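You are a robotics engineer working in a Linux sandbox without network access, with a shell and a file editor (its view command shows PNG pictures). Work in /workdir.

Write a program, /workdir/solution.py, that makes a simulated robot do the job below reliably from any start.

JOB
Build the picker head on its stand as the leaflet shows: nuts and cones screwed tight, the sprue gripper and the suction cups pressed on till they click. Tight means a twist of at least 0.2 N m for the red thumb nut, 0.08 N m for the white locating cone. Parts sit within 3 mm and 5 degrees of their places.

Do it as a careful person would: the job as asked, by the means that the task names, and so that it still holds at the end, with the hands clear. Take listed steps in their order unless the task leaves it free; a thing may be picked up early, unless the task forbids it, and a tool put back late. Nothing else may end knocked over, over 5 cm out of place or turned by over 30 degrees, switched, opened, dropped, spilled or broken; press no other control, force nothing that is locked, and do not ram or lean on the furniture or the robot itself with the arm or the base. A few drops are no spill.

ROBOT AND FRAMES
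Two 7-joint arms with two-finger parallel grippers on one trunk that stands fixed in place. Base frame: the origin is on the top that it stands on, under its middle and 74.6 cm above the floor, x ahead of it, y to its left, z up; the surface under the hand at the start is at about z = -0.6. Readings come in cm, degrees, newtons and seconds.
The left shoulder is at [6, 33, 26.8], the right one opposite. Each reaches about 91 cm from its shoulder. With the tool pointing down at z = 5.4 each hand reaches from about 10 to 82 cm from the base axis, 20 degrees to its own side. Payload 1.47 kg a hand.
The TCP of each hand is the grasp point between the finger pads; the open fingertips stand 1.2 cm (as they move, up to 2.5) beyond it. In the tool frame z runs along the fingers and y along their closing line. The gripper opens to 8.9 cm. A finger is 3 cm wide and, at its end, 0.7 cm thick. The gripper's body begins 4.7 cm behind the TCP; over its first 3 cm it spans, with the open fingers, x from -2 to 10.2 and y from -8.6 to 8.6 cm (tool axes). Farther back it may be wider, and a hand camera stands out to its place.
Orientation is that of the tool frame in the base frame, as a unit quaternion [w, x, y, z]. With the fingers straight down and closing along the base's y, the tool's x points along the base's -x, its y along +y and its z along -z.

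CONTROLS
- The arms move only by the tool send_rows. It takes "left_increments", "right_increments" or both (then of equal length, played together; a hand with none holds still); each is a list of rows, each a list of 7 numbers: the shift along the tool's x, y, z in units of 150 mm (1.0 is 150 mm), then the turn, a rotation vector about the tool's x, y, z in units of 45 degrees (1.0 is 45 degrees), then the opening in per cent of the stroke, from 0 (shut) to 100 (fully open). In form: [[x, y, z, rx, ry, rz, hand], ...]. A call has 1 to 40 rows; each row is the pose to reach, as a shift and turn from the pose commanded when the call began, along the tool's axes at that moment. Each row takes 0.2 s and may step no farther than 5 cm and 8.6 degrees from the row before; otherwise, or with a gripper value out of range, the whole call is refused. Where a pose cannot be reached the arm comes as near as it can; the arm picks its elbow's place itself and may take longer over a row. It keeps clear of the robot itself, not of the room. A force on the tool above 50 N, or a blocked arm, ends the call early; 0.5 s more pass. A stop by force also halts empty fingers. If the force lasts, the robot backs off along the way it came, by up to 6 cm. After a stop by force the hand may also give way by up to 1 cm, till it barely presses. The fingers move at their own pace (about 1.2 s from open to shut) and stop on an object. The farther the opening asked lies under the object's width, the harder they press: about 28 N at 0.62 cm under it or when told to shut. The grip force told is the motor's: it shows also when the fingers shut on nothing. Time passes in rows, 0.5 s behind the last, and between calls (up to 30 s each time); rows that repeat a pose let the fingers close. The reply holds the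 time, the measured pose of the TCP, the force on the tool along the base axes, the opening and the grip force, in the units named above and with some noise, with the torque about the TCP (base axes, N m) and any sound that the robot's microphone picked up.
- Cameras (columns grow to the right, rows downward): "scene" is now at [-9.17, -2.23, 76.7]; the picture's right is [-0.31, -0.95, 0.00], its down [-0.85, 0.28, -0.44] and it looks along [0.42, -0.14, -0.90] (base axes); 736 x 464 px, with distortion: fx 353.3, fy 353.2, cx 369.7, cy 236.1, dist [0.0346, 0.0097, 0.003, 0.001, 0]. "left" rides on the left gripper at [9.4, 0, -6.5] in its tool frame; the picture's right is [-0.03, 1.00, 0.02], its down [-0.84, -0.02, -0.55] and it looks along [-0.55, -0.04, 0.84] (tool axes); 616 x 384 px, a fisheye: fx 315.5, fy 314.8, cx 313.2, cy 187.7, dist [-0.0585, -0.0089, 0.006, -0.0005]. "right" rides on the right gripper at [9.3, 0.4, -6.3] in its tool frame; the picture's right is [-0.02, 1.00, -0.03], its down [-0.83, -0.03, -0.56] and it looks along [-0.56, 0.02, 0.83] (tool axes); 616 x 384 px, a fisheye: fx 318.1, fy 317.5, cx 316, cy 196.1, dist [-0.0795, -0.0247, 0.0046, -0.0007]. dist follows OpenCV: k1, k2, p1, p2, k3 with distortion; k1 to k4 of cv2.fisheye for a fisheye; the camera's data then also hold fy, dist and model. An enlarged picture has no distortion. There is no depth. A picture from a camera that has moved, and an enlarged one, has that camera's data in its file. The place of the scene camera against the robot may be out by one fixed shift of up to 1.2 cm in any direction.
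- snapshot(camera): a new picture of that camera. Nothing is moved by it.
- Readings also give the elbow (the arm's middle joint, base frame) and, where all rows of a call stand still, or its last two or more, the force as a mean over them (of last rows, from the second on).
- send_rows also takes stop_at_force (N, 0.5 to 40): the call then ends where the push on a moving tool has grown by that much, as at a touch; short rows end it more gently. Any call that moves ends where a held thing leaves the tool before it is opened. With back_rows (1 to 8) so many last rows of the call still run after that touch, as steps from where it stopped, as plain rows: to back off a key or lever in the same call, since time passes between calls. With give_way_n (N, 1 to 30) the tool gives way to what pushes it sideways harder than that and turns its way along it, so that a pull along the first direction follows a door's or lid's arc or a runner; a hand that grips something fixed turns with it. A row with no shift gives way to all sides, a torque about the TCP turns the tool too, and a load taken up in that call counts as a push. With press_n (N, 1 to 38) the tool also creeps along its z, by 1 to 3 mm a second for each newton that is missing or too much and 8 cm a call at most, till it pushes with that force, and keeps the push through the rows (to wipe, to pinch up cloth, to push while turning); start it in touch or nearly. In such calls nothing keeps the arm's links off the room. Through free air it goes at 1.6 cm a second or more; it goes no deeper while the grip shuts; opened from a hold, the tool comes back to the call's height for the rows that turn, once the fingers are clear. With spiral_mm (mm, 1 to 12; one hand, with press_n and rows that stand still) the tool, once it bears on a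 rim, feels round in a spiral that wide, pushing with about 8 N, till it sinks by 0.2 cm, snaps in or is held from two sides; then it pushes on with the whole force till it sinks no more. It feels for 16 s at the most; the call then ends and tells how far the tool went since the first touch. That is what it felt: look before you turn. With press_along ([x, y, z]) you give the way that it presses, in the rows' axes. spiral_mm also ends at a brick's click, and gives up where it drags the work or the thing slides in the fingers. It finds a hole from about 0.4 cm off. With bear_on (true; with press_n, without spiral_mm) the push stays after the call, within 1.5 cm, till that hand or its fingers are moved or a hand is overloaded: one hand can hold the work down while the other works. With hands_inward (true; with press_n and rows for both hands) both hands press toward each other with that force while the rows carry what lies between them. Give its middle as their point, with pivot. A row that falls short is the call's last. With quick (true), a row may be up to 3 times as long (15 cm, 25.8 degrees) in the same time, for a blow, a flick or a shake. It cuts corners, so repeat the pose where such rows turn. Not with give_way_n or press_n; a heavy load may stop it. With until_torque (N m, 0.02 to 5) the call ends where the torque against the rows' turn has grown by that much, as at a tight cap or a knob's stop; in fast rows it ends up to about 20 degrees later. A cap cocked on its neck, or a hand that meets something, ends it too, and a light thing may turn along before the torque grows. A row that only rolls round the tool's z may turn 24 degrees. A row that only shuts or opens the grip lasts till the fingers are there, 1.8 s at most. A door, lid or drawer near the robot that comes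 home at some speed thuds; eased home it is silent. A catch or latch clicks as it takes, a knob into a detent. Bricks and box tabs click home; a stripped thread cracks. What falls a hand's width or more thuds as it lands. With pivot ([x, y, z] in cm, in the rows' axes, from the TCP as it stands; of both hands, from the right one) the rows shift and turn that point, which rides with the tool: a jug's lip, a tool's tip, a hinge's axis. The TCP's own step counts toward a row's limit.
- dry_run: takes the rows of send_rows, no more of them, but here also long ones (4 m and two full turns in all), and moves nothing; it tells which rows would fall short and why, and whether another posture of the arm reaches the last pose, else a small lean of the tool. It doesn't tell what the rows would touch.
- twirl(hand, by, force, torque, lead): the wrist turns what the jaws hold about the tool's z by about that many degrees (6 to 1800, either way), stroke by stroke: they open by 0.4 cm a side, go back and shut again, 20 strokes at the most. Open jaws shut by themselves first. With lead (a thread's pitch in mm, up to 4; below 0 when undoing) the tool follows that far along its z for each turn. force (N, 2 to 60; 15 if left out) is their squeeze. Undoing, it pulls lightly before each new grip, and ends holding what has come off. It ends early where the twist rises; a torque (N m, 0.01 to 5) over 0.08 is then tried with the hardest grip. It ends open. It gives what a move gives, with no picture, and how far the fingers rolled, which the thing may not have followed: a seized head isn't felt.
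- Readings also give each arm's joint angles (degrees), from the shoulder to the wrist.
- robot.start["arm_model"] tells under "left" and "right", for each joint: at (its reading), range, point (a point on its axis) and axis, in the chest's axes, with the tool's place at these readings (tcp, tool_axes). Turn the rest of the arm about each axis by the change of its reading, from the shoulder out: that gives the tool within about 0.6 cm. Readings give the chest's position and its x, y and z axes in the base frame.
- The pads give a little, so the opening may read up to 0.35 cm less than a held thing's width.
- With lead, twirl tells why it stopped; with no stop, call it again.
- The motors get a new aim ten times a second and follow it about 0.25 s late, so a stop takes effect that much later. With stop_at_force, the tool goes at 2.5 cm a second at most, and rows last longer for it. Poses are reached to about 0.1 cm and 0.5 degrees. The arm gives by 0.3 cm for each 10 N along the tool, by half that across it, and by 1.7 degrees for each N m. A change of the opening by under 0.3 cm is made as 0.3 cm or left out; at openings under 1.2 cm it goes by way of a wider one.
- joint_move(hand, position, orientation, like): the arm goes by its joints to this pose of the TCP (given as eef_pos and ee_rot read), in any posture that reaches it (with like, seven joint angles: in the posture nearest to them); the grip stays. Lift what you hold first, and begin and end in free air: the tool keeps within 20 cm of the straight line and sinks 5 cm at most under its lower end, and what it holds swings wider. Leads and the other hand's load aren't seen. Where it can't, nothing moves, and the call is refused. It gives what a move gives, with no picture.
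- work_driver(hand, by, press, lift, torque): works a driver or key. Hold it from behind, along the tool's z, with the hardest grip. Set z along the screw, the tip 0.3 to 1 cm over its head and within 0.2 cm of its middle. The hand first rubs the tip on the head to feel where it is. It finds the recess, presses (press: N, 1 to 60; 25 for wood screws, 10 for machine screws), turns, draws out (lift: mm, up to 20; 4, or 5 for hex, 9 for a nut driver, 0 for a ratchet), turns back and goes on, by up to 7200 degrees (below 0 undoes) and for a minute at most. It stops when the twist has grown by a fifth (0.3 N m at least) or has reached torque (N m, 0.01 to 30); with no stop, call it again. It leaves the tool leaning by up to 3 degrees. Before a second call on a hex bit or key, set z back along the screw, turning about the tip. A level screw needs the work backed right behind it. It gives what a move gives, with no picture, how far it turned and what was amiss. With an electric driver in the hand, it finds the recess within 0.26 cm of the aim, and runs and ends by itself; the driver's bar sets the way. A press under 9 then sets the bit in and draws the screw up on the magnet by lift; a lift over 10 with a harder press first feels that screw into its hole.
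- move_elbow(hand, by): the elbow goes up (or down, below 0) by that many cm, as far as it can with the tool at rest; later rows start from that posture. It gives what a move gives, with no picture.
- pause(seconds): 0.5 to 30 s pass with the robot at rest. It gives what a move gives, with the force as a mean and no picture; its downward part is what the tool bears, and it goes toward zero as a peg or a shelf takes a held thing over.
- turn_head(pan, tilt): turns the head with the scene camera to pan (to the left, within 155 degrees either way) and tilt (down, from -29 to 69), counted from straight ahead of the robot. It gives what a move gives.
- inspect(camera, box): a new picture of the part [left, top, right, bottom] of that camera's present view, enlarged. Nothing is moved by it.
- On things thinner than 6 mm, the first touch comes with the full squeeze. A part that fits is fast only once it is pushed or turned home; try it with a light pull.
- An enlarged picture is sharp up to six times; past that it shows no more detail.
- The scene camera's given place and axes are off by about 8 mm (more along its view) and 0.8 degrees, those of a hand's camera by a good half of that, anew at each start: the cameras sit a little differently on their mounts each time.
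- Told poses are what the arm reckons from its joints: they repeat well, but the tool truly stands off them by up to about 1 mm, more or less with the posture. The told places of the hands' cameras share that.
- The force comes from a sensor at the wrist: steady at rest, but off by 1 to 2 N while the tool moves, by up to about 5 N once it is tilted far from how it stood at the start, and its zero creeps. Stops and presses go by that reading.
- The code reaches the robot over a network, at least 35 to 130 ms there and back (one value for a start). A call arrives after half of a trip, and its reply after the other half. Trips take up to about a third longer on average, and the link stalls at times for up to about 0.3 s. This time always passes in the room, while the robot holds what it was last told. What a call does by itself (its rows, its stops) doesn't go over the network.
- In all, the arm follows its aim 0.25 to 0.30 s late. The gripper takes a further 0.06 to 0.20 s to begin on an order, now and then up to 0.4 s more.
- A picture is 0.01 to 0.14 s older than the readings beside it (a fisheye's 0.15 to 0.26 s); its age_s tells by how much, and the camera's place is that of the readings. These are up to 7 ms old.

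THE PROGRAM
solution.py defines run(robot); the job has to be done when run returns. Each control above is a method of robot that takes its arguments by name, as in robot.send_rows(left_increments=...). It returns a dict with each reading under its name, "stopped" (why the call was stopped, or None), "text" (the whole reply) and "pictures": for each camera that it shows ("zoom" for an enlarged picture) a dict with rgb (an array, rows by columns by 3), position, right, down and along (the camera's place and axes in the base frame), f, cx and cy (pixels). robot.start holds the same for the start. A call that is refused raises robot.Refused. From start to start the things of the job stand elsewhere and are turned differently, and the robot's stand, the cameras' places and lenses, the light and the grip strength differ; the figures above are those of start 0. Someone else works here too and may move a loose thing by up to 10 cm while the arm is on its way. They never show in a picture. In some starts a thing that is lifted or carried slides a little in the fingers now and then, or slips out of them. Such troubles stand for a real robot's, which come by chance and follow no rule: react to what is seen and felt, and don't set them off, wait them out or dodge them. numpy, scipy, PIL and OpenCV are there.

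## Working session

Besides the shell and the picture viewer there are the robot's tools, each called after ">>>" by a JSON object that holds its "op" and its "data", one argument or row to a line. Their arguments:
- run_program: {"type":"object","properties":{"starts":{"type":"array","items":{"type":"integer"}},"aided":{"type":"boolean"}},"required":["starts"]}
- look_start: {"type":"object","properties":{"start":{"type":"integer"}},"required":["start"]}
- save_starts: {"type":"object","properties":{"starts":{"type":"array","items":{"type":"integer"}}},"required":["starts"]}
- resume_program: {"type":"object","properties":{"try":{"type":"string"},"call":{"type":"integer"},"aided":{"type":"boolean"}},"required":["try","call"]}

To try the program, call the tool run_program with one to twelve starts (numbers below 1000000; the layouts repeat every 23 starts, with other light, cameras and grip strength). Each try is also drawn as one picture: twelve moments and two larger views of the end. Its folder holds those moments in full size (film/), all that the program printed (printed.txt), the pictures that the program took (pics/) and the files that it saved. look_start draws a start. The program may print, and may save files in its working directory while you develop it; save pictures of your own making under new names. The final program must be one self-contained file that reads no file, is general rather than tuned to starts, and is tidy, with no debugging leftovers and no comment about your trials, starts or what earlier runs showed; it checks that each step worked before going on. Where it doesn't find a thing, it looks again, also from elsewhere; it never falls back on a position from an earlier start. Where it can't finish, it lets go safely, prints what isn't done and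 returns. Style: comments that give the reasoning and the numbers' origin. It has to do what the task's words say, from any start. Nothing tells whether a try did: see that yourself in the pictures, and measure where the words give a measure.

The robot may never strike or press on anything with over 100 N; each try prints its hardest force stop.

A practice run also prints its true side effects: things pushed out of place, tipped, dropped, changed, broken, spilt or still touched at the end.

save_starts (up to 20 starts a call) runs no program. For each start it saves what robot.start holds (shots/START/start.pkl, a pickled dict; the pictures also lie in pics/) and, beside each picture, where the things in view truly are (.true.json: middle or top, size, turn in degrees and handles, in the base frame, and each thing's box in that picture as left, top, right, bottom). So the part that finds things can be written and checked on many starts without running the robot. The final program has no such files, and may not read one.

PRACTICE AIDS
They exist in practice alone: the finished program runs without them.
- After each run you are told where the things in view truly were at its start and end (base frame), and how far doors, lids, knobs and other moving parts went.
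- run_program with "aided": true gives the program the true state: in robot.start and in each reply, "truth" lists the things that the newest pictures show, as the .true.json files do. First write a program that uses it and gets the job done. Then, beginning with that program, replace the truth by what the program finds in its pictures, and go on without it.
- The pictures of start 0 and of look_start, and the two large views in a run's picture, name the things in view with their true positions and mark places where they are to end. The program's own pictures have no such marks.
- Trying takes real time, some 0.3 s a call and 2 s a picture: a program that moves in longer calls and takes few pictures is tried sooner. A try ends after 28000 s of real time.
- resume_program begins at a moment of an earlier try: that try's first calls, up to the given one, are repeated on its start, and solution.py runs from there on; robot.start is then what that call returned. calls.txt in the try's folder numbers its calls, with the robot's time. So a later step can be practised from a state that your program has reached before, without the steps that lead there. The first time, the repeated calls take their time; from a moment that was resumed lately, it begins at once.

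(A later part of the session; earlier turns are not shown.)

```bash
cd /workdir && ls && wc -l src/*.py dev.py && cat build.sh
```

```text
__pycache__
base0.py
build.sh
dev.py
kin0.py
meas.py
meas1.py
meas2.py
mont.py
pics
runs
shots
solution.py
src
start0
t1.py
tmp
tr.py
x1.py
xlib.py
  317 src/a_geometry.py
  156 src/b_shapes.py
  272 src/c_vision.py
  205 src/d_arm.py
  209 src/e_finding.py
  107 src/f_room.py
  282 src/g_planner.py
  512 src/h_job.py
   36 dev.py
 2096 total
#!/bin/bash
cd /workdir; python3 - "$@" <<'P'
import glob,sys
open('solution.py','w').write('\n\n\n'.join(open(f).read().strip('\n') for f in sorted(glob.glob('src/*.py'))+sys.argv[1:])+'\n')
P
python3 -m py_compile solution.py; wc -l solution.py
```

```bash
cd /workdir && cat src/a_geometry.py src/b_shapes.py
```

```text
import heapq
import itertools
from dataclasses import dataclass, replace
from functools import cached_property, lru_cache

import cv2
import numpy as np
from scipy import ndimage
from scipy.spatial.distance import cdist
from scipy.spatial.transform import Rotation

# ---------------------------------------------------------------- geometry

X, Y, Z = np.eye(3)
norm = np.linalg.norm


def unit(v):
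    return v / np.maximum(norm(v, axis=-1, keepdims=True), 1e-12)


def turn(axis, degrees):
    """Rotation matrix about a unit axis."""
    return cv2.Rodrigues(np.asarray(axis, float) * np.radians(degrees))[0]


def turn_vector(R):
    """Rotation vector of a matrix, in degrees."""
    return Rotation.from_matrix(R).as_rotvec(degrees=True)


def angle_between(a, b):
    return np.degrees(np.arctan2(norm(np.cross(a, b)), np.dot(a, b)))


def turn_onto(a, b):
    """The smallest rotation that takes direction a to direction b."""
    return turn(unit(np.cross(a, b)), angle_between(a, b))


def heading(v):
    return np.degrees(np.arctan2(v[1], v[0]))


def toward(degrees):
    return turn(Z, degrees) @ X


def level_distance(a, b):
    return norm((a - b)[..., :2], axis=-1)


def wrap(degrees):
    return (degrees + 180) % 360 - 180


def pointing_down(yaw, pitch=0, roll=0):
    """Tool axes with the fingers down; a positive pitch lifts the camera's side."""
    return turn(Z, yaw) @ np.diag([-1.0, 1, -1]) @ turn(Y, pitch) @ turn(X, roll)


class Pose:
    """A rigid placement: axes R and origin p."""

    def __init__(self, R=np.eye(3), p=(0, 0, 0)):
        self.R, self.p = np.array(R, float), np.array(p, float)

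    def __matmul__(self, other):
        return Pose(self.R @ other.R, self.R @ other.p + self.p)

    def __call__(self, points):
        return np.asarray(points) @ self.R.T + self.p

    def local(self, points):
        return (np.asarray(points) - self.p) @ self.R

    def inverse(self):
        return Pose(self.R.T, -self.p @ self.R)

    def shifted(self, by):
        return Pose(self.R, self.p + by)

    def turned(self, R, about):
        return Pose(R @ self.R, R @ (self.p - about) + about)

    def nudged(self, step, about=None):
        """Turned by step[3:6] (degrees) about a point, then shifted by step[:3]."""
        about = self.p if about is None else about
        return self.turned(turn(step[3:6], 1), about).shifted(step[:3])

    def towards(self, other, share):
        step = np.r_[other.p - self.p, turn_vector(other.R @ self.R.T)]
        return self.nudged(step * share)

    @property
    def axis(self):
        return self.R[:, 2]


# ------------------------------------------------------------------ shapes
# Each piece gives points and tangents on the edges that an eye may see. Solid
# pieces also give a signed distance and points on their skin, which serve for
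# hiding and for clearance.

def lattice(*steps):
    """All combinations of the given coordinates, along a last axis."""
    return np.stack(np.meshgrid(*steps, indexing="ij"), -1).astype(float)


def spaced(a, b, spacing):
    """Even steps from a to b, both included, no longer than `spacing`."""
    return np.linspace(a, b, int(np.ceil(norm(np.subtract(b, a)) / spacing)) + 1)


def line_samples(a, b, count):
    a, b = np.asarray(a, float), np.asarray(b, float)
    share = (np.arange(count)[:, None] + 1) / (count + 1)
    return a + share * (b - a), np.tile(unit(b - a), (count, 1))


def ring_samples(centre, radius, count):
    a = np.arange(count) * 2 * np.pi / count
    out = np.c_[np.cos(a), np.sin(a), 0 * a]
    return centre + radius * out, np.cross(Z, out)


class Box:
    def __init__(self, size_x, size_y, z0, z1, at=(0, 0), counts=(12, 12, 12)):
        self.middle = np.array([*at, (z0 + z1) / 2])
        self.half = np.array([size_x, size_y, z1 - z0]) / 2
        self.counts = counts

    def distance(self, points):
        d = abs(points - self.middle) - self.half
        return norm(np.maximum(d, 0), axis=-1) + np.minimum(d.max(-1), 0)

    def skin(self, spacing):
        points = lattice(*(spaced(-h, h, spacing) for h in self.half))
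        return self.middle + points[(abs(points) > self.half - 1e-6).any(-1)]

    def edges(self, eye):
        for k, signs in itertools.product(range(3), itertools.product((-1, 1), repeat=2)):
            ends = [self.middle + self.half * np.insert(signs, k, end) for end in (-1, 1)]
            yield line_samples(*ends, self.counts[k])


class Lathe:
    """A solid turned about z from a profile of (radius, z) corners."""

    def __init__(self, profile, at=(0, 0), count=36, rims=None):
        self.r, self.z = np.array(profile, float).T
        self.at, self.count = np.array([*at, 0.0]), count
        self.rims = range(len(profile)) if rims is None else rims
        self.middle = self.at + Z * (self.z[0] + self.z[-1]) / 2
        self.half = np.array([self.r.max(), self.r.max(), np.ptp(self.z) / 2])

    def distance(self, points):
        r = np.hypot(points[..., 0] - self.at[0], points[..., 1] - self.at[1])
        z = points[..., 2]
        corner_r, corner_z = np.r_[0, self.r, 0], np.r_[self.z[0], self.z, self.z[-1]]
        run, rise = np.diff(corner_r), np.diff(corner_z)
        dr, dz = r[..., None] - corner_r[:-1], z[..., None] - corner_z[:-1]
        share = np.clip((dr * run + dz * rise) / (run ** 2 + rise ** 2), 0, 1)
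        gap = np.hypot(dr - share * run, dz - share * rise).min(-1)
        return np.where(r < np.interp(z, self.z, self.r, left=-1, right=-1), -gap, gap)

    def skin(self, spacing):
        corners = np.c_[np.r_[0, self.r, 0], np.r_[self.z[0], self.z, self.z[-1]]]
        profile = np.vstack([spaced(a, b, spacing)[1:] for a, b in zip(corners, corners[1:])])
        return np.vstack([ring_samples(self.at + Z * z, r, int(2 * np.pi * r / spacing) + 1)[0]
                          for r, z in profile])

    def edges(self, eye):
        for i in self.rims:
            yield ring_samples(self.at + Z * self.z[i], self.r[i], self.count)
        eye = eye - self.at
        for r0, z0, r1, z1 in zip(self.r, self.z, self.r[1:], self.z[1:]):
            if z1 - z0 < 0.25:
                continue
            # A cone's outline runs where the line of sight grazes it.
            cosine = (r0 + (r1 - r0) * (eye[2] - z0) / (z1 - z0)) / max(norm(eye[:2]), 1e-6)
            for side in (-1, 1) if abs(cosine) < 0.9 else ():
                a = np.arctan2(eye[1], eye[0]) + side * np.arccos(cosine)
                out = np.array([np.cos(a), np.sin(a), 0])
                yield line_samples(self.at + r0 * out + z0 * Z, self.at + r1 * out + z1 * Z,
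                                   self.count // (3 if z1 - z0 > 0.73 else 8))


class Tent:
    """A folded card that stands with its ridge along x."""

    def __init__(self, width, depth, height):
        self.middle, self.half = Z * height / 2, np.array([width, depth, height]) / 2
        self.normal = unit(np.array([0, height, depth / 2]))
        self.faces = [np.array([[-1, s, -1], [1, s, -1], [1, 0, 1], [-1, 0, 1]]) * self.half
                      + self.middle for s in (-1, 1)]

    def distance(self, points):
        over_face = abs(points) @ self.normal - self.normal[1] * self.half[1]
        return np.maximum(over_face, (abs(points - self.middle) - self.half).max(-1))

    def skin(self, spacing):
        return np.vstack([spaced(low, high, spacing) for a, b, c, d in self.faces
                          for low, high in zip(spaced(a, b, spacing), spaced(d, c, spacing))])

    def edges(self, eye):
        for corners, k in itertools.product(self.faces, range(3)):
            yield line_samples(corners[k - 1], corners[k], 30)


class Hole:
    """The rim of a bore along z."""

    def __init__(self, centre, radius, count=24):
        self.rim = ring_samples(np.array(centre, float), radius, count)

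    def edges(self, eye):
        yield self.rim


class Pocket:
    """The rim of a rectangular recess about the z axis."""

    def __init__(self, size_x, size_y, z):
        self.corners = np.array([[-1, -1, 1], [1, -1, 1], [1, 1, 1], [-1, 1, 1]]) * [
            size_x / 2, size_y / 2, z]

    def edges(self, eye):
        for k in range(4):
            yield line_samples(self.corners[k - 1], self.corners[k], 10)


class Shape:
    def __init__(self, solids, marks=()):
        self.solids, self.pieces = solids, [*solids, *marks]
        low = np.min([s.middle - s.half for s in solids], 0)
        high = np.max([s.middle + s.half for s in solids], 0)
        self.middle, self.half = (low + high) / 2, (high - low) / 2

    def distance(self, points, within=3.0):
        """Signed distance, cut off at `within` so that far points cost little."""
        gap = np.full(points.shape[:-1], float(within))
        near = (abs(points - self.middle) < self.half + within).all(-1)
        if near.any():
            points, least = points[near], gap[near]
            for solid in self.solids:
                close = (abs(points - solid.middle) < solid.half + within).all(-1)
                if close.any():
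                    least[close] = np.minimum(least[close], solid.distance(points[close]))
            gap[near] = least
        return gap

    @lru_cache(maxsize=None)
    def skin(self, spacing):
        return np.vstack([solid.skin(spacing) for solid in self.solids])

    def edges(self, eye):
        points, tangents = zip(*(edge for piece in self.pieces for edge in piece.edges(eye)))
        return np.vstack(points), np.vstack(tangents)


@dataclass(eq=False)
class Body:
    """A shape at a place, in this start's size."""
    shape: Shape
    pose: Pose
    scale: float = 1.0

    @cached_property
    def middle(self):
        return self.point(self.shape.middle)

    @cached_property
    def radius(self):
        return self.scale * norm(self.shape.half)

    def point(self, local):
        return self.pose(self.scale * np.asarray(local, float))

    def at(self, pose):
        return replace(self, pose=pose)

    def shifted(self, by):
        return self.at(self.pose.shifted(by))

    def moved(self, by):
        return self.at(by @ self.pose)

    def spun(self, degrees, axis=Z):
        return self.at(self.pose.turned(turn(axis, degrees), self.middle))

    def skin(self, spacing):
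        return self.point(self.shape.skin(spacing))

    def resting_on(self, level):
        return self.shifted(Z * (level - self.skin(0.4)[:, 2].min()))

    def distance(self, points, within=3.0):
        local = self.pose.local(points) / self.scale
        return self.scale * self.shape.distance(local, within / self.scale)

    def edges(self, eye):
        points, tangents = self.shape.edges(self.pose.local(eye) / self.scale)
        return points, tangents @ self.pose.R.T


def in_sight(points, eye, bodies):
    """Which points no body hides from the eye; the rays are probed densely at first."""
    lengths = np.r_[0.04, 0.08, np.arange(0.15, 2, 0.15), np.arange(2, 12, 0.3)]
    to_eye = eye - points
    lengths = np.minimum(lengths, norm(to_eye, axis=1)[:, None])
    probes = points[:, None] + unit(to_eye)[:, None] * lengths[..., None]
    seen = np.ones(len(points), bool)
    for body in bodies:
        if seen.any() and norm(points - body.middle, axis=1).min() < body.radius + 12:
            seen[seen] = body.distance(probes[seen], 0.01).min(1) > -0.006
    return seen
# --------------------------------------------------------------- the parts
# Sizes are in cm, measured from enlarged pictures. The whole kit shares one
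# scale factor, which is measured on the stand.

PLATE_HEIGHT = 4.4           # the stand's plate over the bench; its top is the stand's z = 0
RAIL_Y, CONE_X, DOWEL_X, STEM_X = 4.8, 4.4, 3.6, 7.4
STUD_HEIGHT, CONE_STUD_HEIGHT, DOWEL_HEIGHT = 3.95, 1.2, 1.0
SIDES = (-1, 1)


def pin(radius, height, at, count):
    return Lathe([(radius, 0), (radius, height - 0.09), (radius - 0.09, height)], at, count, [0, 2])


PLATE = Box(11.2, 12.4, -1.4, 0, counts=(30, 30, 3))
STAND = Shape([PLATE,
               *(pin(0.39, STUD_HEIGHT, (0, s * RAIL_Y), 24) for s in SIDES),
               *(pin(0.3, CONE_STUD_HEIGHT, (s * CONE_X, 0), 16) for s in SIDES),
               *(pin(0.295, DOWEL_HEIGHT, (s * DOWEL_X, t * RAIL_Y), 16)
                 for s in SIDES for t in SIDES)],
              [Pocket(2.1, 2.7, 0)])
STAND_FOOT = Shape([Box(12.2, 13.3, -PLATE_HEIGHT, -3.6), Box(11.2, 12.4, -3.6, -1.4)])

RAIL_HOLES = [(0, 0.43), *((s * x, r) for x, r in ((DOWEL_X, 0.325), (STEM_X, 0.53)) for s in SIDES)]
RAIL_SHAPE = Shape([Box(17.6, 2.2, 0, 2, counts=(30, 6, 4))],
                   [Hole((x, 0, z), r) for x, r in RAIL_HOLES for z in (0, 2)])
NUT_SHAPE = Shape([Lathe([(0.8, 0), (0.8, 0.4), (1.26, 0.4), (1.26, 1.6)], count=48, rims=[0, 2, 3])],
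                  [Hole((0, 0, z), 0.43, 40) for z in (0, 1.6)])
CONE_SHAPE = Shape([Lathe([(1, 0), (1, 3.8), (0.8, 3.8), (0.8, 4.8), (0.2, 6.6)], count=48,
                          rims=[0, 1, 4])], [Hole((0, 0, 0), 0.33)])
SPRUE_SHAPE = Shape([Box(2, 2.6, 0, 4.6, counts=(10, 14, 20)),
                     *(Box(0.9, 0.6, 4.6, 7, (0, s * 0.7), (4, 3, 8)) for s in SIDES)])
STEM_SHAPE = Shape([Lathe([(0.5, 0), (0.5, 2.4), (0.85, 2.4), (0.85, 3.77), (0.35, 3.77),
                           (0.35, 4.5), (0.255, 4.7)], count=40, rims=[0, 2, 3, 6])])
CUP_SHAPE = Shape([Lathe([(0.95, 0), (0.95, 0.9), (1.2, 1.17), (0.97, 1.45), (1.2, 1.75),
                          (0.97, 2.0), (1.3, 2.43)], count=56, rims=[0, 2, 4, 6])])
RACK_SHAPE = Shape([Box(17, 4, 0, 2.8, counts=(30, 8, 4))])
LEAFLET_SHAPE = Shape([Tent(43.5, 20, 27.5)])
TALLEST_THING = 30           # the leaflet at its largest


@dataclass(frozen=True, eq=False)
class Kind:
    """A kind of part. Its z points up as it is mounted; the fingers close along its y."""
    name: str
    shape: Shape
    colour: str
    seats: tuple                 # places of its origin, in the stand's frame
    entry: float                 # its height over the seat where it first meets its mate
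    grip_z: float                # the height on it of the middle of the grip
    tip_z: float                 # and of the fingertips, in a grip from above
    rests: tuple                 # the other ways it can lie, as turns from upright

    @property
    def is_round(self):
        return isinstance(self.shape.solids[0], Lathe)


def corner_seats(z):
    return tuple((s * STEM_X, t * RAIL_Y, z) for s in SIDES for t in SIDES)


RAIL = Kind("rail", RAIL_SHAPE, "pale", tuple((0, s * RAIL_Y, 0) for s in SIDES),
            entry=STUD_HEIGHT, grip_z=1.2, tip_z=0.5, rests=(turn(X, 90),))
NUT = Kind("thumb nut", NUT_SHAPE, "red", tuple((0, s * RAIL_Y, 2) for s in SIDES),
           entry=STUD_HEIGHT - 2, grip_z=1.0, tip_z=0.42, rests=(turn(Y, 90), turn(Y, 180)))
CONE = Kind("locating cone", CONE_SHAPE, "pale", tuple((s * CONE_X, 0, 0) for s in SIDES),
            entry=CONE_STUD_HEIGHT, grip_z=2.8, tip_z=2.3, rests=(turn(Y, 90),))
SPRUE = Kind("sprue gripper", SPRUE_SHAPE, "brass", ((0, 0, -0.9),),
             entry=0.9, grip_z=3.2, tip_z=3.0, rests=(turn(Y, 90), turn(Y, 90) @ turn(Z, 90)))
STEM = Kind("cup stem", STEM_SHAPE, "brass", corner_seats(-0.4),
            entry=2.4, grip_z=3.1, tip_z=2.65, rests=(turn(Y, 86),))
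CUP = Kind("suction cup", CUP_SHAPE, "blue", corner_seats(3.4),
           entry=0.9, grip_z=1.4, tip_z=0.5, rests=(turn(Y, 85), turn(Y, 180)))
KINDS = (RAIL, NUT, CONE, SPRUE, STEM, CUP)          # in the leaflet's order

# The twist asked (N m), half as much again as the job's since the wrist also feels rubbing,
# and the thread's pitch (mm).
TIGHT = {NUT: (0.3, 1.25), CONE: (0.14, 1.0)}
# The opening that sets the fingertips on the sprue gripper's jaws, and on the cup's lip.
PRESS_OPENING = {SPRUE: 0.7, CUP: 1.3}
# Lower than this over its seat, a part has found its way: between `entry` and its thread or catch.
SLIDES_TO = {RAIL: 0.35, NUT: 1.15, CONE: 0.75, SPRUE: 0.8, STEM: 0.4, CUP: 0.5}


@dataclass(eq=False)
class Part(Body):
    kind: Kind = None

    @property
    def grip_point(self):
        return self.point(Z * self.kind.grip_z)

    @property
    def lean(self):
        return angle_between(self.pose.axis, Z)

    @property
    def spins_freely(self):
        return self.kind.is_round and abs(self.pose.axis[2]) > 0.9

    @cached_property
    def bottom(self):
        return self.skin(0.4)[:, 2].min()


# --------------------------------------------------------------- the robot
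# Its outline is measured from pictures that each hand took of the rest.

def fixed(*solids, pose=Pose()):
    return Body(Shape(solids), pose)


MAST = [fixed(Lathe([(5.4, -1), (5.4, 5.5), (4, 7.5)]), Box(21.2, 5.4, 7.5, 10.3, (-2.4, 0))),
        fixed(Box(2.4, 2.4, 0, 60), Box(14, 14, 60, 76), pose=Pose(turn(Y, -12), 9 * Z))]
ARM_FEET = [fixed(Box(16.4, 13, -1, 0), Lathe([(6.3, 0), (6.3, 1.2)]), Box(7, 5, 1, 6, (-7.5, 0)),
                  pose=Pose(p=(6, 33 * s, 0))) for s in SIDES]

FULL_OPENING = 8.9


def fingertip(opening):
    """The tips ride on 5.5 cm links: 1.2 cm past the TCP when open, 2.5 at most."""
    return np.sqrt(5.5 ** 2 - (opening / 2 - 0.85) ** 2) - 2.97


def finger_shape(opening):
    tip, gap = fingertip(opening), opening / 2
    knuckle = 4.3 + 0.49 * opening + 0.7 * (opening > 1)
    pieces = [(3.1, gap, gap + 0.68, tip - 4, tip),          # pad
              (1.7, gap, gap + 1.25, tip - 4, tip - 1),      # its backing
              (2.9, gap, gap + 1.7, -4.7, tip - 4),          # hinge
              (1.4, gap, (gap + knuckle) / 2 + 0.8, -4.7, tip - 5),
              (1.4, gap, min(knuckle, 8.6), -8.5, tip - 6)]
    return Shape([Box(width, y1 - y0, z0, z1, (0, s * (y0 + y1) / 2))
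                  for width, y0, y1, z0, z1 in pieces for s in SIDES])


PALM = Shape([Box(4.4, 10.2, -7, -4.7, (0.2, 0)), Box(7.6, 10.2, -15, -7, (0.1, 0)),
              Box(2.6, 3.4, -12.1, -8.1, (-4.4, 0)),             # plug
              Box(3.6, 3, -10, -5.9, (9.2, 0.2)),                # camera
              Box(6, 1.6, -14.5, -8.5, (6.6, 0.2))])             # its stalk


def balls(points, radius):
    return np.c_[points, np.full(len(points), radius)]


@lru_cache(maxsize=None)
def hand_balls(opening):
    """Points on the fingers and on the rest of the hand, each with the gap that it must keep.
    The fingers are placed after a close look, so that 1.4 mm will do for them."""
    fingers = finger_shape(opening).solids
    return (np.vstack([balls(solid.skin(0.55), 0.14) for solid in fingers[:4]]),
            np.vstack([*(balls(solid.skin(1.3), 0.6) for solid in fingers[4:]),
                       balls(PALM.skin(1.6), 0.7)]))
```

```bash
cd /workdir && cat src/c_vision.py src/d_arm.py
```

```text
# ------------------------------------------------------------------ vision

def told_camera_pose(picture):
    axes = np.array([picture["right"], picture["down"], picture["along"]], float).T
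    return Pose(Rotation.from_matrix(axes).as_matrix(), picture["position"])


def sample(image, pixels):
    """Bilinear values at an (n, m, 2) array of pixel places."""
    return cv2.remap(image, pixels.astype(np.float32), None, cv2.INTER_LINEAR,
                     borderMode=cv2.BORDER_REPLICATE)


def ramp(value, low, high):
    return np.clip((value - low) / (high - low), 0, 1)


def solid_clouds(bodies):
    return [body.point(solid.skin(max(body.radius / 12, 0.6)))
            for body in bodies for solid in body.shape.solids]


@dataclass(eq=False)
class Camera:
    """What is learnt about a camera while it is used."""
    fix: Pose = Pose()            # its true pose in its told one
    white: tuple = None           # how it shows the white of the walls and the arms
    bench: tuple = None           # the bench's log(red / green) and log(blue / green)

    def learn_colours(self, views):
        pixels = np.vstack([view.rgb[::3, ::3].reshape(-1, 3) for view in views])
        pixels = pixels[pixels.max(1) < 250]
        light = pixels.min(1)
        self.white = np.median(pixels[light >= np.percentile(light, 88)], 0).astype(np.float32)
        # The bench is the one large surface that is short of red.
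        tints = np.vstack([np.dstack(view.tints()).reshape(-1, 3)[::7] for view in views])
        tints = tints[tints[:, 2] > -2.2]
        self.bench = np.median(tints[tints[:, 0] < 0.6 * np.percentile(tints[:, 0], 5), :2], 0)


class View:
    """A picture with its lens, and the parts of the robot that stood in front of it."""

    def __init__(self, picture, camera, own_bodies=(), own_balls=()):
        self.picture, self.camera = picture, camera
        self.own_bodies, self.own_balls = own_bodies, own_balls
        self.rgb = np.ascontiguousarray(picture["rgb"], np.uint8)
        self.size = np.array(self.rgb.shape[1::-1])
        self.focal = np.array([picture["f"], picture.get("fy", picture["f"])])
        self.centre = np.array([picture["cx"], picture["cy"]])
        self.model, self.dist = picture.get("model"), picture.get("dist")
        self.told = told_camera_pose(picture)
        self._slopes = None

    @property
    def pose(self):
        return self.told @ self.camera.fix

    def reduced(self, point, pixels_per_cm):
        """The same view with no more than so many pixels to the cm at a point."""
        factor = int(self.pixels_per_cm(point) / pixels_per_cm + 0.5)
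        if factor < 2:
            return self
        width, height = self.size // factor
        rgb = cv2.resize(self.rgb[:height * factor, :width * factor], (width, height),
                         interpolation=cv2.INTER_AREA)
        (f, fy), (cx, cy) = self.focal / factor, (self.centre + 0.5) / factor - 0.5
        return View({**self.picture, "rgb": rgb, "f": f, "fy": fy, "cx": cx, "cy": cy},
                    self.camera, self.own_bodies, self.own_balls)

    def pixels(self, local):
        """Pixel places of points given in the camera's own axes."""
        x, y, z = np.moveaxis(local, -1, 0)
        k = self.dist
        if self.model == "fisheye":
            r = np.maximum(np.hypot(x, y), 1e-9)
            a = np.arctan2(r, z)
            # Past 1.45 rad the polynomial folds back; such points are sent off the picture.
            gain = np.where(a < 1.45, a * np.polyval([*k[::-1], 1], a * a), 9) / r
            x, y = x * gain, y * gain
        else:
            z = np.maximum(z, 1e-3)
            x, y = x / z, y / z
            if k is not None:
                rr = x * x + y * y
                gain = 1 + k[0] * rr + k[1] * rr ** 2 + k[4] * rr ** 3
                gain = np.where(rr < 3, gain, 9)
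                x, y = (x * gain + 2 * k[2] * x * y + k[3] * (rr + 2 * x * x),
                        y * gain + k[2] * (rr + 2 * y * y) + 2 * k[3] * x * y)
        return np.stack([x, y], -1) * self.focal + self.centre

    def project(self, points):
        return self.pixels(self.pose.local(points))

    def rays(self, pixels):
        """Directions in the base frame; the lens model is inverted by iteration."""
        wanted = (np.asarray(pixels, float) - self.centre) / self.focal
        flat = wanted.copy()
        for _ in range(1 if self.dist is None else 15):
            a = norm(flat, axis=-1, keepdims=True)
            if self.model == "fisheye":
                a = np.minimum(a, 1.44)
                local = np.concatenate([unit(flat) * np.sin(a), np.cos(a)], -1)
            else:
                local = np.concatenate([flat, np.ones_like(a)], -1)
            flat += wanted - (self.pixels(local) - self.centre) / self.focal
        return unit(local) @ self.pose.R.T

    def on_level(self, pixels, z):
        rays = self.rays(pixels)
        return self.pose.p + rays * (z - self.pose.p[2]) / np.minimum(rays[..., 2:], -1e-3)

    def shows(self, pixels, border=3):
        return ((pixels >= border) & (pixels < self.size - border)).all(-1)

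    def pixels_per_cm(self, point):
        return self.focal[0] / norm(point - self.pose.p)

    def tints(self):
        """Logarithms of red and of blue over green, and of the lightness against white."""
        image = (cv2.GaussianBlur(self.rgb.astype(np.float32), (0, 0), 1) + 2) / self.camera.white
        red, green, blue = np.log(cv2.split(image))
        return red - green, blue - green, np.log(image.mean(2))

    @cached_property
    def colours(self):
        """For each colour, how well each pixel shows it, from 0 to 1. The bounds lie in the
        gaps between the clusters that the materials form among these logarithms."""
        red, blue, light = self.tints()
        bench_red, bench_blue = self.camera.bench
        benchlike = red / bench_red                     # sheen takes it from 1 toward 0
        beside = blue - np.clip(benchlike, 0, 1.6) * bench_blue
        grey = ramp(abs(benchlike), 0.45, 0.25) * ramp(abs(blue), 0.35, 0.2)
        maps = {
            "bench": ramp(benchlike, 0.3, 0.5) * ramp(abs(beside), 0.25, 0.15)
                     * ramp(light, -2.4, -2.1),
            "red": ramp(red + 0.6 * np.minimum(blue, 0), 0.12, 0.35) * ramp(light, -2.6, -2.2),
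            "blue": ramp(blue - max(bench_blue, 0), 0.12, 0.3) * ramp(red, -0.1, -0.25),
            "brass": ramp(-np.maximum(beside, blue) - np.maximum(red, 0), 0.1, 0.3)
                     * ramp(light, -2.5, -2.1),
            "pale": grey * ramp(light, -1.05, -0.75),
            "dark": grey * ramp(light, -0.6, -0.9)}
        return {name: image.astype(np.float32) for name, image in maps.items()}

    def only(self, colour):
        """The same view, white where it shows a colour and black elsewhere."""
        rgb = np.dstack([255 * (cv2.blur(self.colours[colour], (3, 3)) > 0.4)] * 3)
        return View({**self.picture, "rgb": rgb}, self.camera, self.own_bodies, self.own_balls)

    def blot(self, mask, clouds):
        """A mask with 0 over each cloud of points."""
        mask = mask.copy()
        for cloud in clouds:
            pixels = self.project(cloud)
            pixels = pixels[self.shows(pixels, -self.size.max())]
            if len(pixels):
                cv2.fillConvexPoly(mask, cv2.convexHull(pixels.round().astype(np.int32)), 0)
        return cv2.erode(mask, np.ones((3, 3)), borderValue=0)

    @cached_property
    def unhidden(self):
        """1 where the picture shows neither the robot nor the fisheye's black rim."""
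        mask = np.zeros(self.rgb.shape[:2], np.float32)
        rim = 0.93 * self.focal[0] if self.model == "fisheye" else 9 * self.focal[0]
        cv2.circle(mask, self.centre.astype(int), int(rim), 1, cv2.FILLED)
        ball = unit(Box(2, 2, -1, 1).skin(0.7))
        return self.blot(mask, [*solid_clouds(self.own_bodies),
                                *(b[:3] + b[3] * ball for b in self.own_balls)])

    def uncovered(self, bodies):
        return self.blot(self.unhidden, solid_clouds(bodies))

    def edge_strength(self, pixels, normals):
        """Colour change per pixel across given normals. The root evens out dark and light."""
        if self._slopes is None:
            image = np.sqrt(self.rgb.astype(np.float32) + 8) * 16
            image = cv2.GaussianBlur(image, (0, 0), 1.2 if self.dist is None else 0.7)
            self._slopes = [cv2.Sobel(image, -1, *order, scale=1 / 8) for order in ((1, 0), (0, 1))]
            self.grain = np.median(norm(self._slopes[0][::4, ::4], axis=2))
        across = sum(sample(slope, pixels) * normals[:, None, k, None]
                     for k, slope in enumerate(self._slopes))
        return norm(across, axis=2) / max(3 * self.grain, 1.2)


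class Outline:
    """The edges of a body that a view should show, as pixels and normals."""

    def __init__(self, view, body, others=()):
        local, tangents = body.edges(view.pose.p)
        points = body.point(local)
        pixels = view.project(points)
        along = (view.project(points + 0.01 * tangents) - pixels) / 0.01
        self.gain = view.pixels_per_cm(body.middle)
        keep = view.shows(pixels) & (norm(along, axis=1) > 0.25 * self.gain)
        keep[keep] = in_sight(points[keep], view.pose.p, [body, *others])
        self.view, self.keep, self.local, self.pixels = view, keep, local[keep], pixels[keep]
        self.normals = unit(along[keep])[:, ::-1] * [1, -1]

    def match(self, reach):
        """Find the picture's edge within `reach` pixels of each point, favouring near ones."""
        steps = np.arange(-np.ceil(reach) - 1, np.ceil(reach) + 2)
        s = self.view.edge_strength(
            self.pixels[:, None] + steps[:, None] * self.normals[:, None], self.normals)
        before, peak, after = s[:, :-2], s[:, 1:-1], s[:, 2:]
        merit = np.sqrt(peak) * ((peak >= before) & (peak > after) & (peak > 1))
        merit = merit * np.exp(-(steps[1:-1] / reach) ** 2)
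        best = np.arange(len(s)), merit.argmax(1)
        bend = np.minimum(before[best] - 2 * peak[best] + after[best], -1e-6)
        self.offsets = steps[1:-1][best[1]] + np.clip((before - after)[best] / (2 * bend), -1, 1)
        self.weights = np.where(merit[best] > 0, np.minimum(peak[best] / 4, 1), 0)
        self.targets = self.pixels + self.offsets[:, None] * self.normals
        return self

    def misses(self, body, camera=None):
        """How far, in pixels, the matched edges lie from those of a body so placed."""
        local = (camera or self.view.pose).local(body.point(self.local))
        return ((self.view.pixels(local) - self.targets) * self.normals).sum(1)


def robust_fit(misses, weights, x, spread, tolerance, rounds=3):
    """Gauss-Newton that discounts misses beyond `tolerance`, with x held to 0 +- spread."""
    x = np.array(x, float)
    r = misses(x)
    J = np.array([(misses(x + 1e-4 * e) - r) / 1e-4 for e in np.eye(len(x))]).T
    prior = np.diag(1 / np.square(spread))
    for _ in range(rounds):
        w = weights / (1 + (r / tolerance) ** 2) ** 2 / tolerance ** 2
        step = -np.linalg.solve(J.T @ (J * w[:, None]) + prior, J.T @ (w * r) + prior @ x)
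        x, r = x + step, r + J @ step
    return x


def fit_body(views, body, spread, others=(), axes=np.eye(3), reach=0.2):
    """Move a body onto the edges in the views. `spread` tells how far it may be off, in cm
    and degrees about `axes`. Gives the body and the share of its outline that was seen."""
    def placed(x):
        return body.at(body.pose.nudged(np.r_[axes @ x[:3], axes @ x[3:]], body.middle))

    def outlines(x, reach):
        found = [Outline(view, placed(x), [*others, *view.own_bodies]) for view in views]
        return [o.match(max(reach * o.gain, 2.5)) for o in found if len(o.pixels)]

    x = np.zeros(6)
    for r in np.geomspace(reach, 0.025, 5):
        seen = outlines(x, r)
        if not seen:
            return body, 0.0
        # Neighbouring points err alike, so each counts for a tenth of a measurement.
        x = robust_fit(lambda x: np.concatenate([o.misses(placed(x)) for o in seen]),
                       np.concatenate([o.weights for o in seen]) / 10, x, spread,
                       max(r * seen[0].gain / 2, 1.2))
    hits = [(abs(o.misses(placed(x))) < max(0.025 * o.gain, 1.2)) & (o.weights > 0) for o in seen]
    return placed(x), np.concatenate(hits).mean()


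def search_body(views, guesses, span, step, others=(), plane=(X, Y)):
    """Slide each guess in a plane by up to `span` cm; give the one whose outline then lies
    best on edges. The views are coarsened until an edge is about as wide as a step."""
    views = [view.reduced(guesses[0].middle, 1.7 / step) for view in views]
    steps = spaced(-span, span, step)
    shifts = lattice(steps, steps).reshape(-1, 2) @ np.array(plane)
    found = []
    for body in guesses:
        total, count = np.zeros(len(shifts)), 10
        for view in views:
            outline = Outline(view, body, [*others, *view.own_bodies])
            if len(outline.pixels):
                pixels = view.project(body.point(outline.local)[:, None] + shifts)
                strength = view.edge_strength(pixels, outline.normals)
                total, count = total + (strength / (strength + 2)).sum(0), count + len(pixels)
        found.append((total.max() / count, body.shifted(shifts[total.argmax()])))
    return max(found, key=lambda pair: pair[0])[1]
# ---------------------------------------------------------------- the arms

def between(corners, step, degrees):
    """Poses along straight lines from the first corner (left out) through the others."""
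    poses = []
    for a, b in zip(corners, corners[1:]):
        count = max(norm(b.p - a.p) / step, norm(turn_vector(a.R.T @ b.R)) / degrees, 1)
        poses += [a.towards(b, share) for share in np.linspace(0, 1, int(np.ceil(count)) + 1)[1:]]
    return poses


class Trouble(Exception):
    """A step did not go as planned. With `look_again`, things may lie elsewhere now."""

    def __init__(self, what, look_again=True):
        super().__init__(what)
        self.look_again = look_again


class Link:
    """The line to the robot; it keeps the newest readings and counts the clicks heard."""

    def __init__(self, robot):
        self.robot, self.readings, self.clicks = robot, dict(robot.start), 0

    def __call__(self, control, **arguments):
        reply = getattr(self.robot, control)(**arguments)
        self.readings.update(reply)
        self.clicks += any(line.startswith("heard") and ("snap" in line or "click" in line)
                           for line in reply["text"].splitlines())
        return reply


class Arm:
    def __init__(self, link, name):
        self.link, self.name = link, name
        start = link.robot.start
        model, chest = start["arm_model"][name], np.array(start["chest position"])
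        self.zero = np.array(model["at"])
        self.limits = np.array(model["range"]) + np.outer([5, 3, 5, 1, 5, 5, 8], [1, -1])
        self.points, self.axes = np.array(model["point"]) + chest, unit(np.array(model["axis"]))
        self.tool = Pose(np.array(model["tool_axes"]).T, model["tcp"] + chest)
        upright, points, axes = self.forward(np.zeros(7))
        self.shoulder, self.senses = points[0], np.sign(axes.sum(1))
        self.links = points[3] - points[0], points[5] - points[3], upright.p - points[5]
        self.opening = FULL_OPENING
        self.load = None                                  # the part held, in the tool's frame
        self.inward = -np.sign(self.shoulder[1])          # the arms are mirror images
        self.camera = Camera()
        self.lens = View(start["pictures"][name], self.camera)
        self.mount = self.pose.inverse() @ self.lens.told

    def reading(self, what):
        return np.array(self.link.readings[f"{self.name}_{what}"], float)

    @property
    def pose(self):
        w, x, y, z = self.reading("ee_rot")
        return Pose(Rotation.from_quat([x, y, z, w]).as_matrix(), self.reading("eef_pos"))

    @property
    def joints(self):
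        return self.reading("joint angles")

    @property
    def width(self):
        return float(self.reading("gripper_width"))

    def forward(self, joints):
        """The tool's pose, and a point and the direction of each joint's axis."""
        R, shift, points, axes = np.eye(3), np.zeros(3), [], []
        for point, axis, angle in zip(self.points, self.axes, joints - self.zero):
            points.append(R @ point + shift)
            axes.append(R @ axis)
            R = R @ turn(axis, angle)
            shift = points[-1] - R @ point
        return Pose(R, shift) @ self.tool, np.array(points), np.array(axes)

    def balls(self, joints):
        """Balls that fill the arm: its column, its upper arm, its forearm and its wrist."""
        tool, points, axes = self.forward(joints)
        axes = axes * self.senses[:, None]
        shoulder, elbow, wrist = points[1::2]
        out, up, across, on = axes[1] * self.inward, axes[2], -axes[3] * self.inward, axes[4]

        def chain(radius, *corners):
            return balls(np.vstack([spaced(a, b, 4.1) for a, b in zip(corners, corners[1:])]), radius)

        return (chain(5, shoulder - 24 * Z, shoulder),
                chain(5.3, shoulder - out, shoulder + 8 * out, shoulder + 8 * out + 15 * up,
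                      shoulder + 13 * up, shoulder + 22 * up),
                chain(4.9, elbow - 2 * across, elbow + 7 * across, wrist + 6 * across - 24 * on,
                      wrist - 20 * on, wrist - 10 * on),
                chain(4.2, wrist - 8 * on, wrist + 4 * axes[5], wrist - 4 * axes[5], wrist,
                      tool(-25 * Z), tool(-17 * Z)))

    def posture(self, goal):
        """Joint angles for a pose with the elbow straight up and the wrist least bent, or None.

        Each angle of the last joint fixes the wrist's place and so the arm's triangle. The
        right one is where the forearm stands square to the axis of the sixth joint."""
        upper, fore, hand = self.links
        l1, l2 = norm(upper), norm(fore)

        def solve(q7):
            x6 = -np.cos(q7)[:, None] * goal.R[:, 0] + np.sin(q7)[:, None] * goal.R[:, 1]
            y6 = -np.sin(q7)[:, None] * goal.R[:, 0] - np.cos(q7)[:, None] * goal.R[:, 1]
            x, y, z = (goal.p - hand[2] * goal.axis - hand[0] * x6 - self.shoulder).T
            q1, slope, span = np.arctan2(y, x), np.arctan2(np.hypot(x, y), z), norm([x, y, z], axis=0)
            c1, c2 = ((a * a + span ** 2 - b * b) / (2 * a * span) for a, b in ((l1, l2), (l2, l1)))
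            q2 = slope - np.arccos(np.clip(c1, -1, 1)) - np.arctan2(upper[0], upper[2])
            lean = slope + np.arccos(np.clip(c2, -1, 1)) - np.arctan2(fore[0], fore[2])
            x4 = np.c_[np.cos(lean) * np.cos(q1), np.cos(lean) * np.sin(q1), -np.sin(lean)]
            z4 = np.c_[np.sin(lean) * np.cos(q1), np.sin(lean) * np.sin(q1), np.cos(lean)]
            q5 = np.arctan2(-(x4 * y6).sum(1), y6[:, 1] * np.cos(q1) - y6[:, 0] * np.sin(q1))
            q6 = np.arctan2(-(z4 * x6).sum(1), z4 @ goal.axis)
            joints = np.degrees([q1, q2, 0 * q1, lean - q2, q5, q6, q7]).T * self.senses
            return joints, (z4 * y6).sum(1), c1 < 0.995

        grid = np.linspace(-np.pi, np.pi, 91)
        skew = solve(grid)[1]
        k = np.flatnonzero(skew[:-1] * skew[1:] <= 0)
        joints, skew, reached = solve(grid[k] + (grid[1] - grid[0]) * skew[k] / (skew[k] - skew[k + 1]))
        free = (joints > self.limits[:, 0]) & (joints < self.limits[:, 1])
        joints = joints[reached & free.all(1) & (abs(skew) < 0.02) & (abs(joints[:, 4]) < 115)]
        return joints[abs(joints[:, 4]).argmin()] if len(joints) else None

    def perch(self, bearing, reach, height, yaw=0):
        """A pose with the fingers down, by its bearing and its reach from this arm's column."""
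        return Pose(pointing_down(bearing + yaw),
                    [*(self.shoulder + reach * toward(bearing))[:2], height])

    def rows(self, poses):
        here, percent = self.pose.inverse(), 100 * self.opening / FULL_OPENING
        return [[*(by.p / 15).tolist(), *(turn_vector(by.R) / 45).tolist(), percent]
                for by in (here @ pose for pose in poses)]

    def send(self, rows, **options):
        return self.link("send_rows", **{f"{self.name}_increments": rows}, **options)

    def follow(self, corners, step=3.0, **options):
        """Through the poses in straight lines, `step` cm or 7 degrees a row at most."""
        poses = between([self.pose, *corners], step, 7)
        # 24 rows turn by less than half a turn, so a row's rotation vector is never in doubt.
        for k in range(0, len(poses), 24):
            reply = self.send(self.rows(poses[k:k + 24]), **options)
            if reply["stopped"]:
                break
        return reply

    def slide(self, goal, step=2.0, **options):
        return self.follow([goal], step, **options)

    def stay(self, count=1, **options):
        return self.send([[0.0] * 6 + [100 * self.opening / FULL_OPENING]] * count, **options)

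    def set_opening(self, opening):
        self.opening = float(np.clip(opening, 0, FULL_OPENING))
        return self.stay()

    def swing(self, joints):
        """Straight through the joints' space, in legs so short that the robot takes no detour.
        Rows would let the elbow drift, so they serve only where a leg is refused."""
        start = self.joints
        count = int(abs(joints - start)[:6].max() / 45) + 1
        for leg in np.linspace(start, joints, 6 * count + 1)[1:].reshape(count, 6, 7):
            poses = [self.forward(step)[0] for step in leg]
            x, y, z, w = Rotation.from_matrix(poses[-1].R).as_quat().tolist()
            try:
                reply = self.link("joint_move", hand=self.name, position=poses[-1].p.tolist(),
                                  orientation=[w, x, y, z], like=leg[-1].tolist())
            except self.link.robot.Refused:
                reply = self.follow(poses)
            self.check_arrival(reply, poses[-1])

    def glide(self, goal, step=2.0):
        """A straight move through free air."""
        self.check_arrival(self.slide(goal, step), goal)

    def check_arrival(self, reply, goal):
        self.check_grip()
        if reply["stopped"] or norm(self.pose.p - goal.p) > 1:
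            raise Trouble(f"the {self.name} arm was held up", look_again=bool(reply["stopped"]))

    def check_grip(self):
        """Fingers that have lost their part reach the opening asked and stop pressing."""
        if self.load and self.reading("grasp_force") < 2:
            name, self.load = self.load.kind.name, None
            raise Trouble(f"the {name} left the fingers")

    def can_follow(self, corners):
        """The robot's own word on a straight way, by its model of itself."""
        rows = self.rows(between([self.pose, *corners], 3, 20))
        reply = self.link("dry_run", **{f"{self.name}_increments": rows})
        return "would fall short" not in reply["text"]

    def picture(self, point=None, radius=None):
        """A picture from this hand, enlarged to a ball about a point if one is given."""
        if point is None:
            return self.link("snapshot", camera=self.name)["pictures"][self.name]
        local = (self.pose @ self.mount @ self.camera.fix).local(point)
        half = np.clip(self.lens.focal[0] * np.arctan(radius / norm(local)), 40, 190)
        middle = np.clip(self.lens.pixels(local), half, self.lens.size - half)
        box = np.r_[middle - half, middle + half].astype(int).tolist()
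        return self.link("inspect", camera=self.name, box=box)["pictures"]["zoom"]
```

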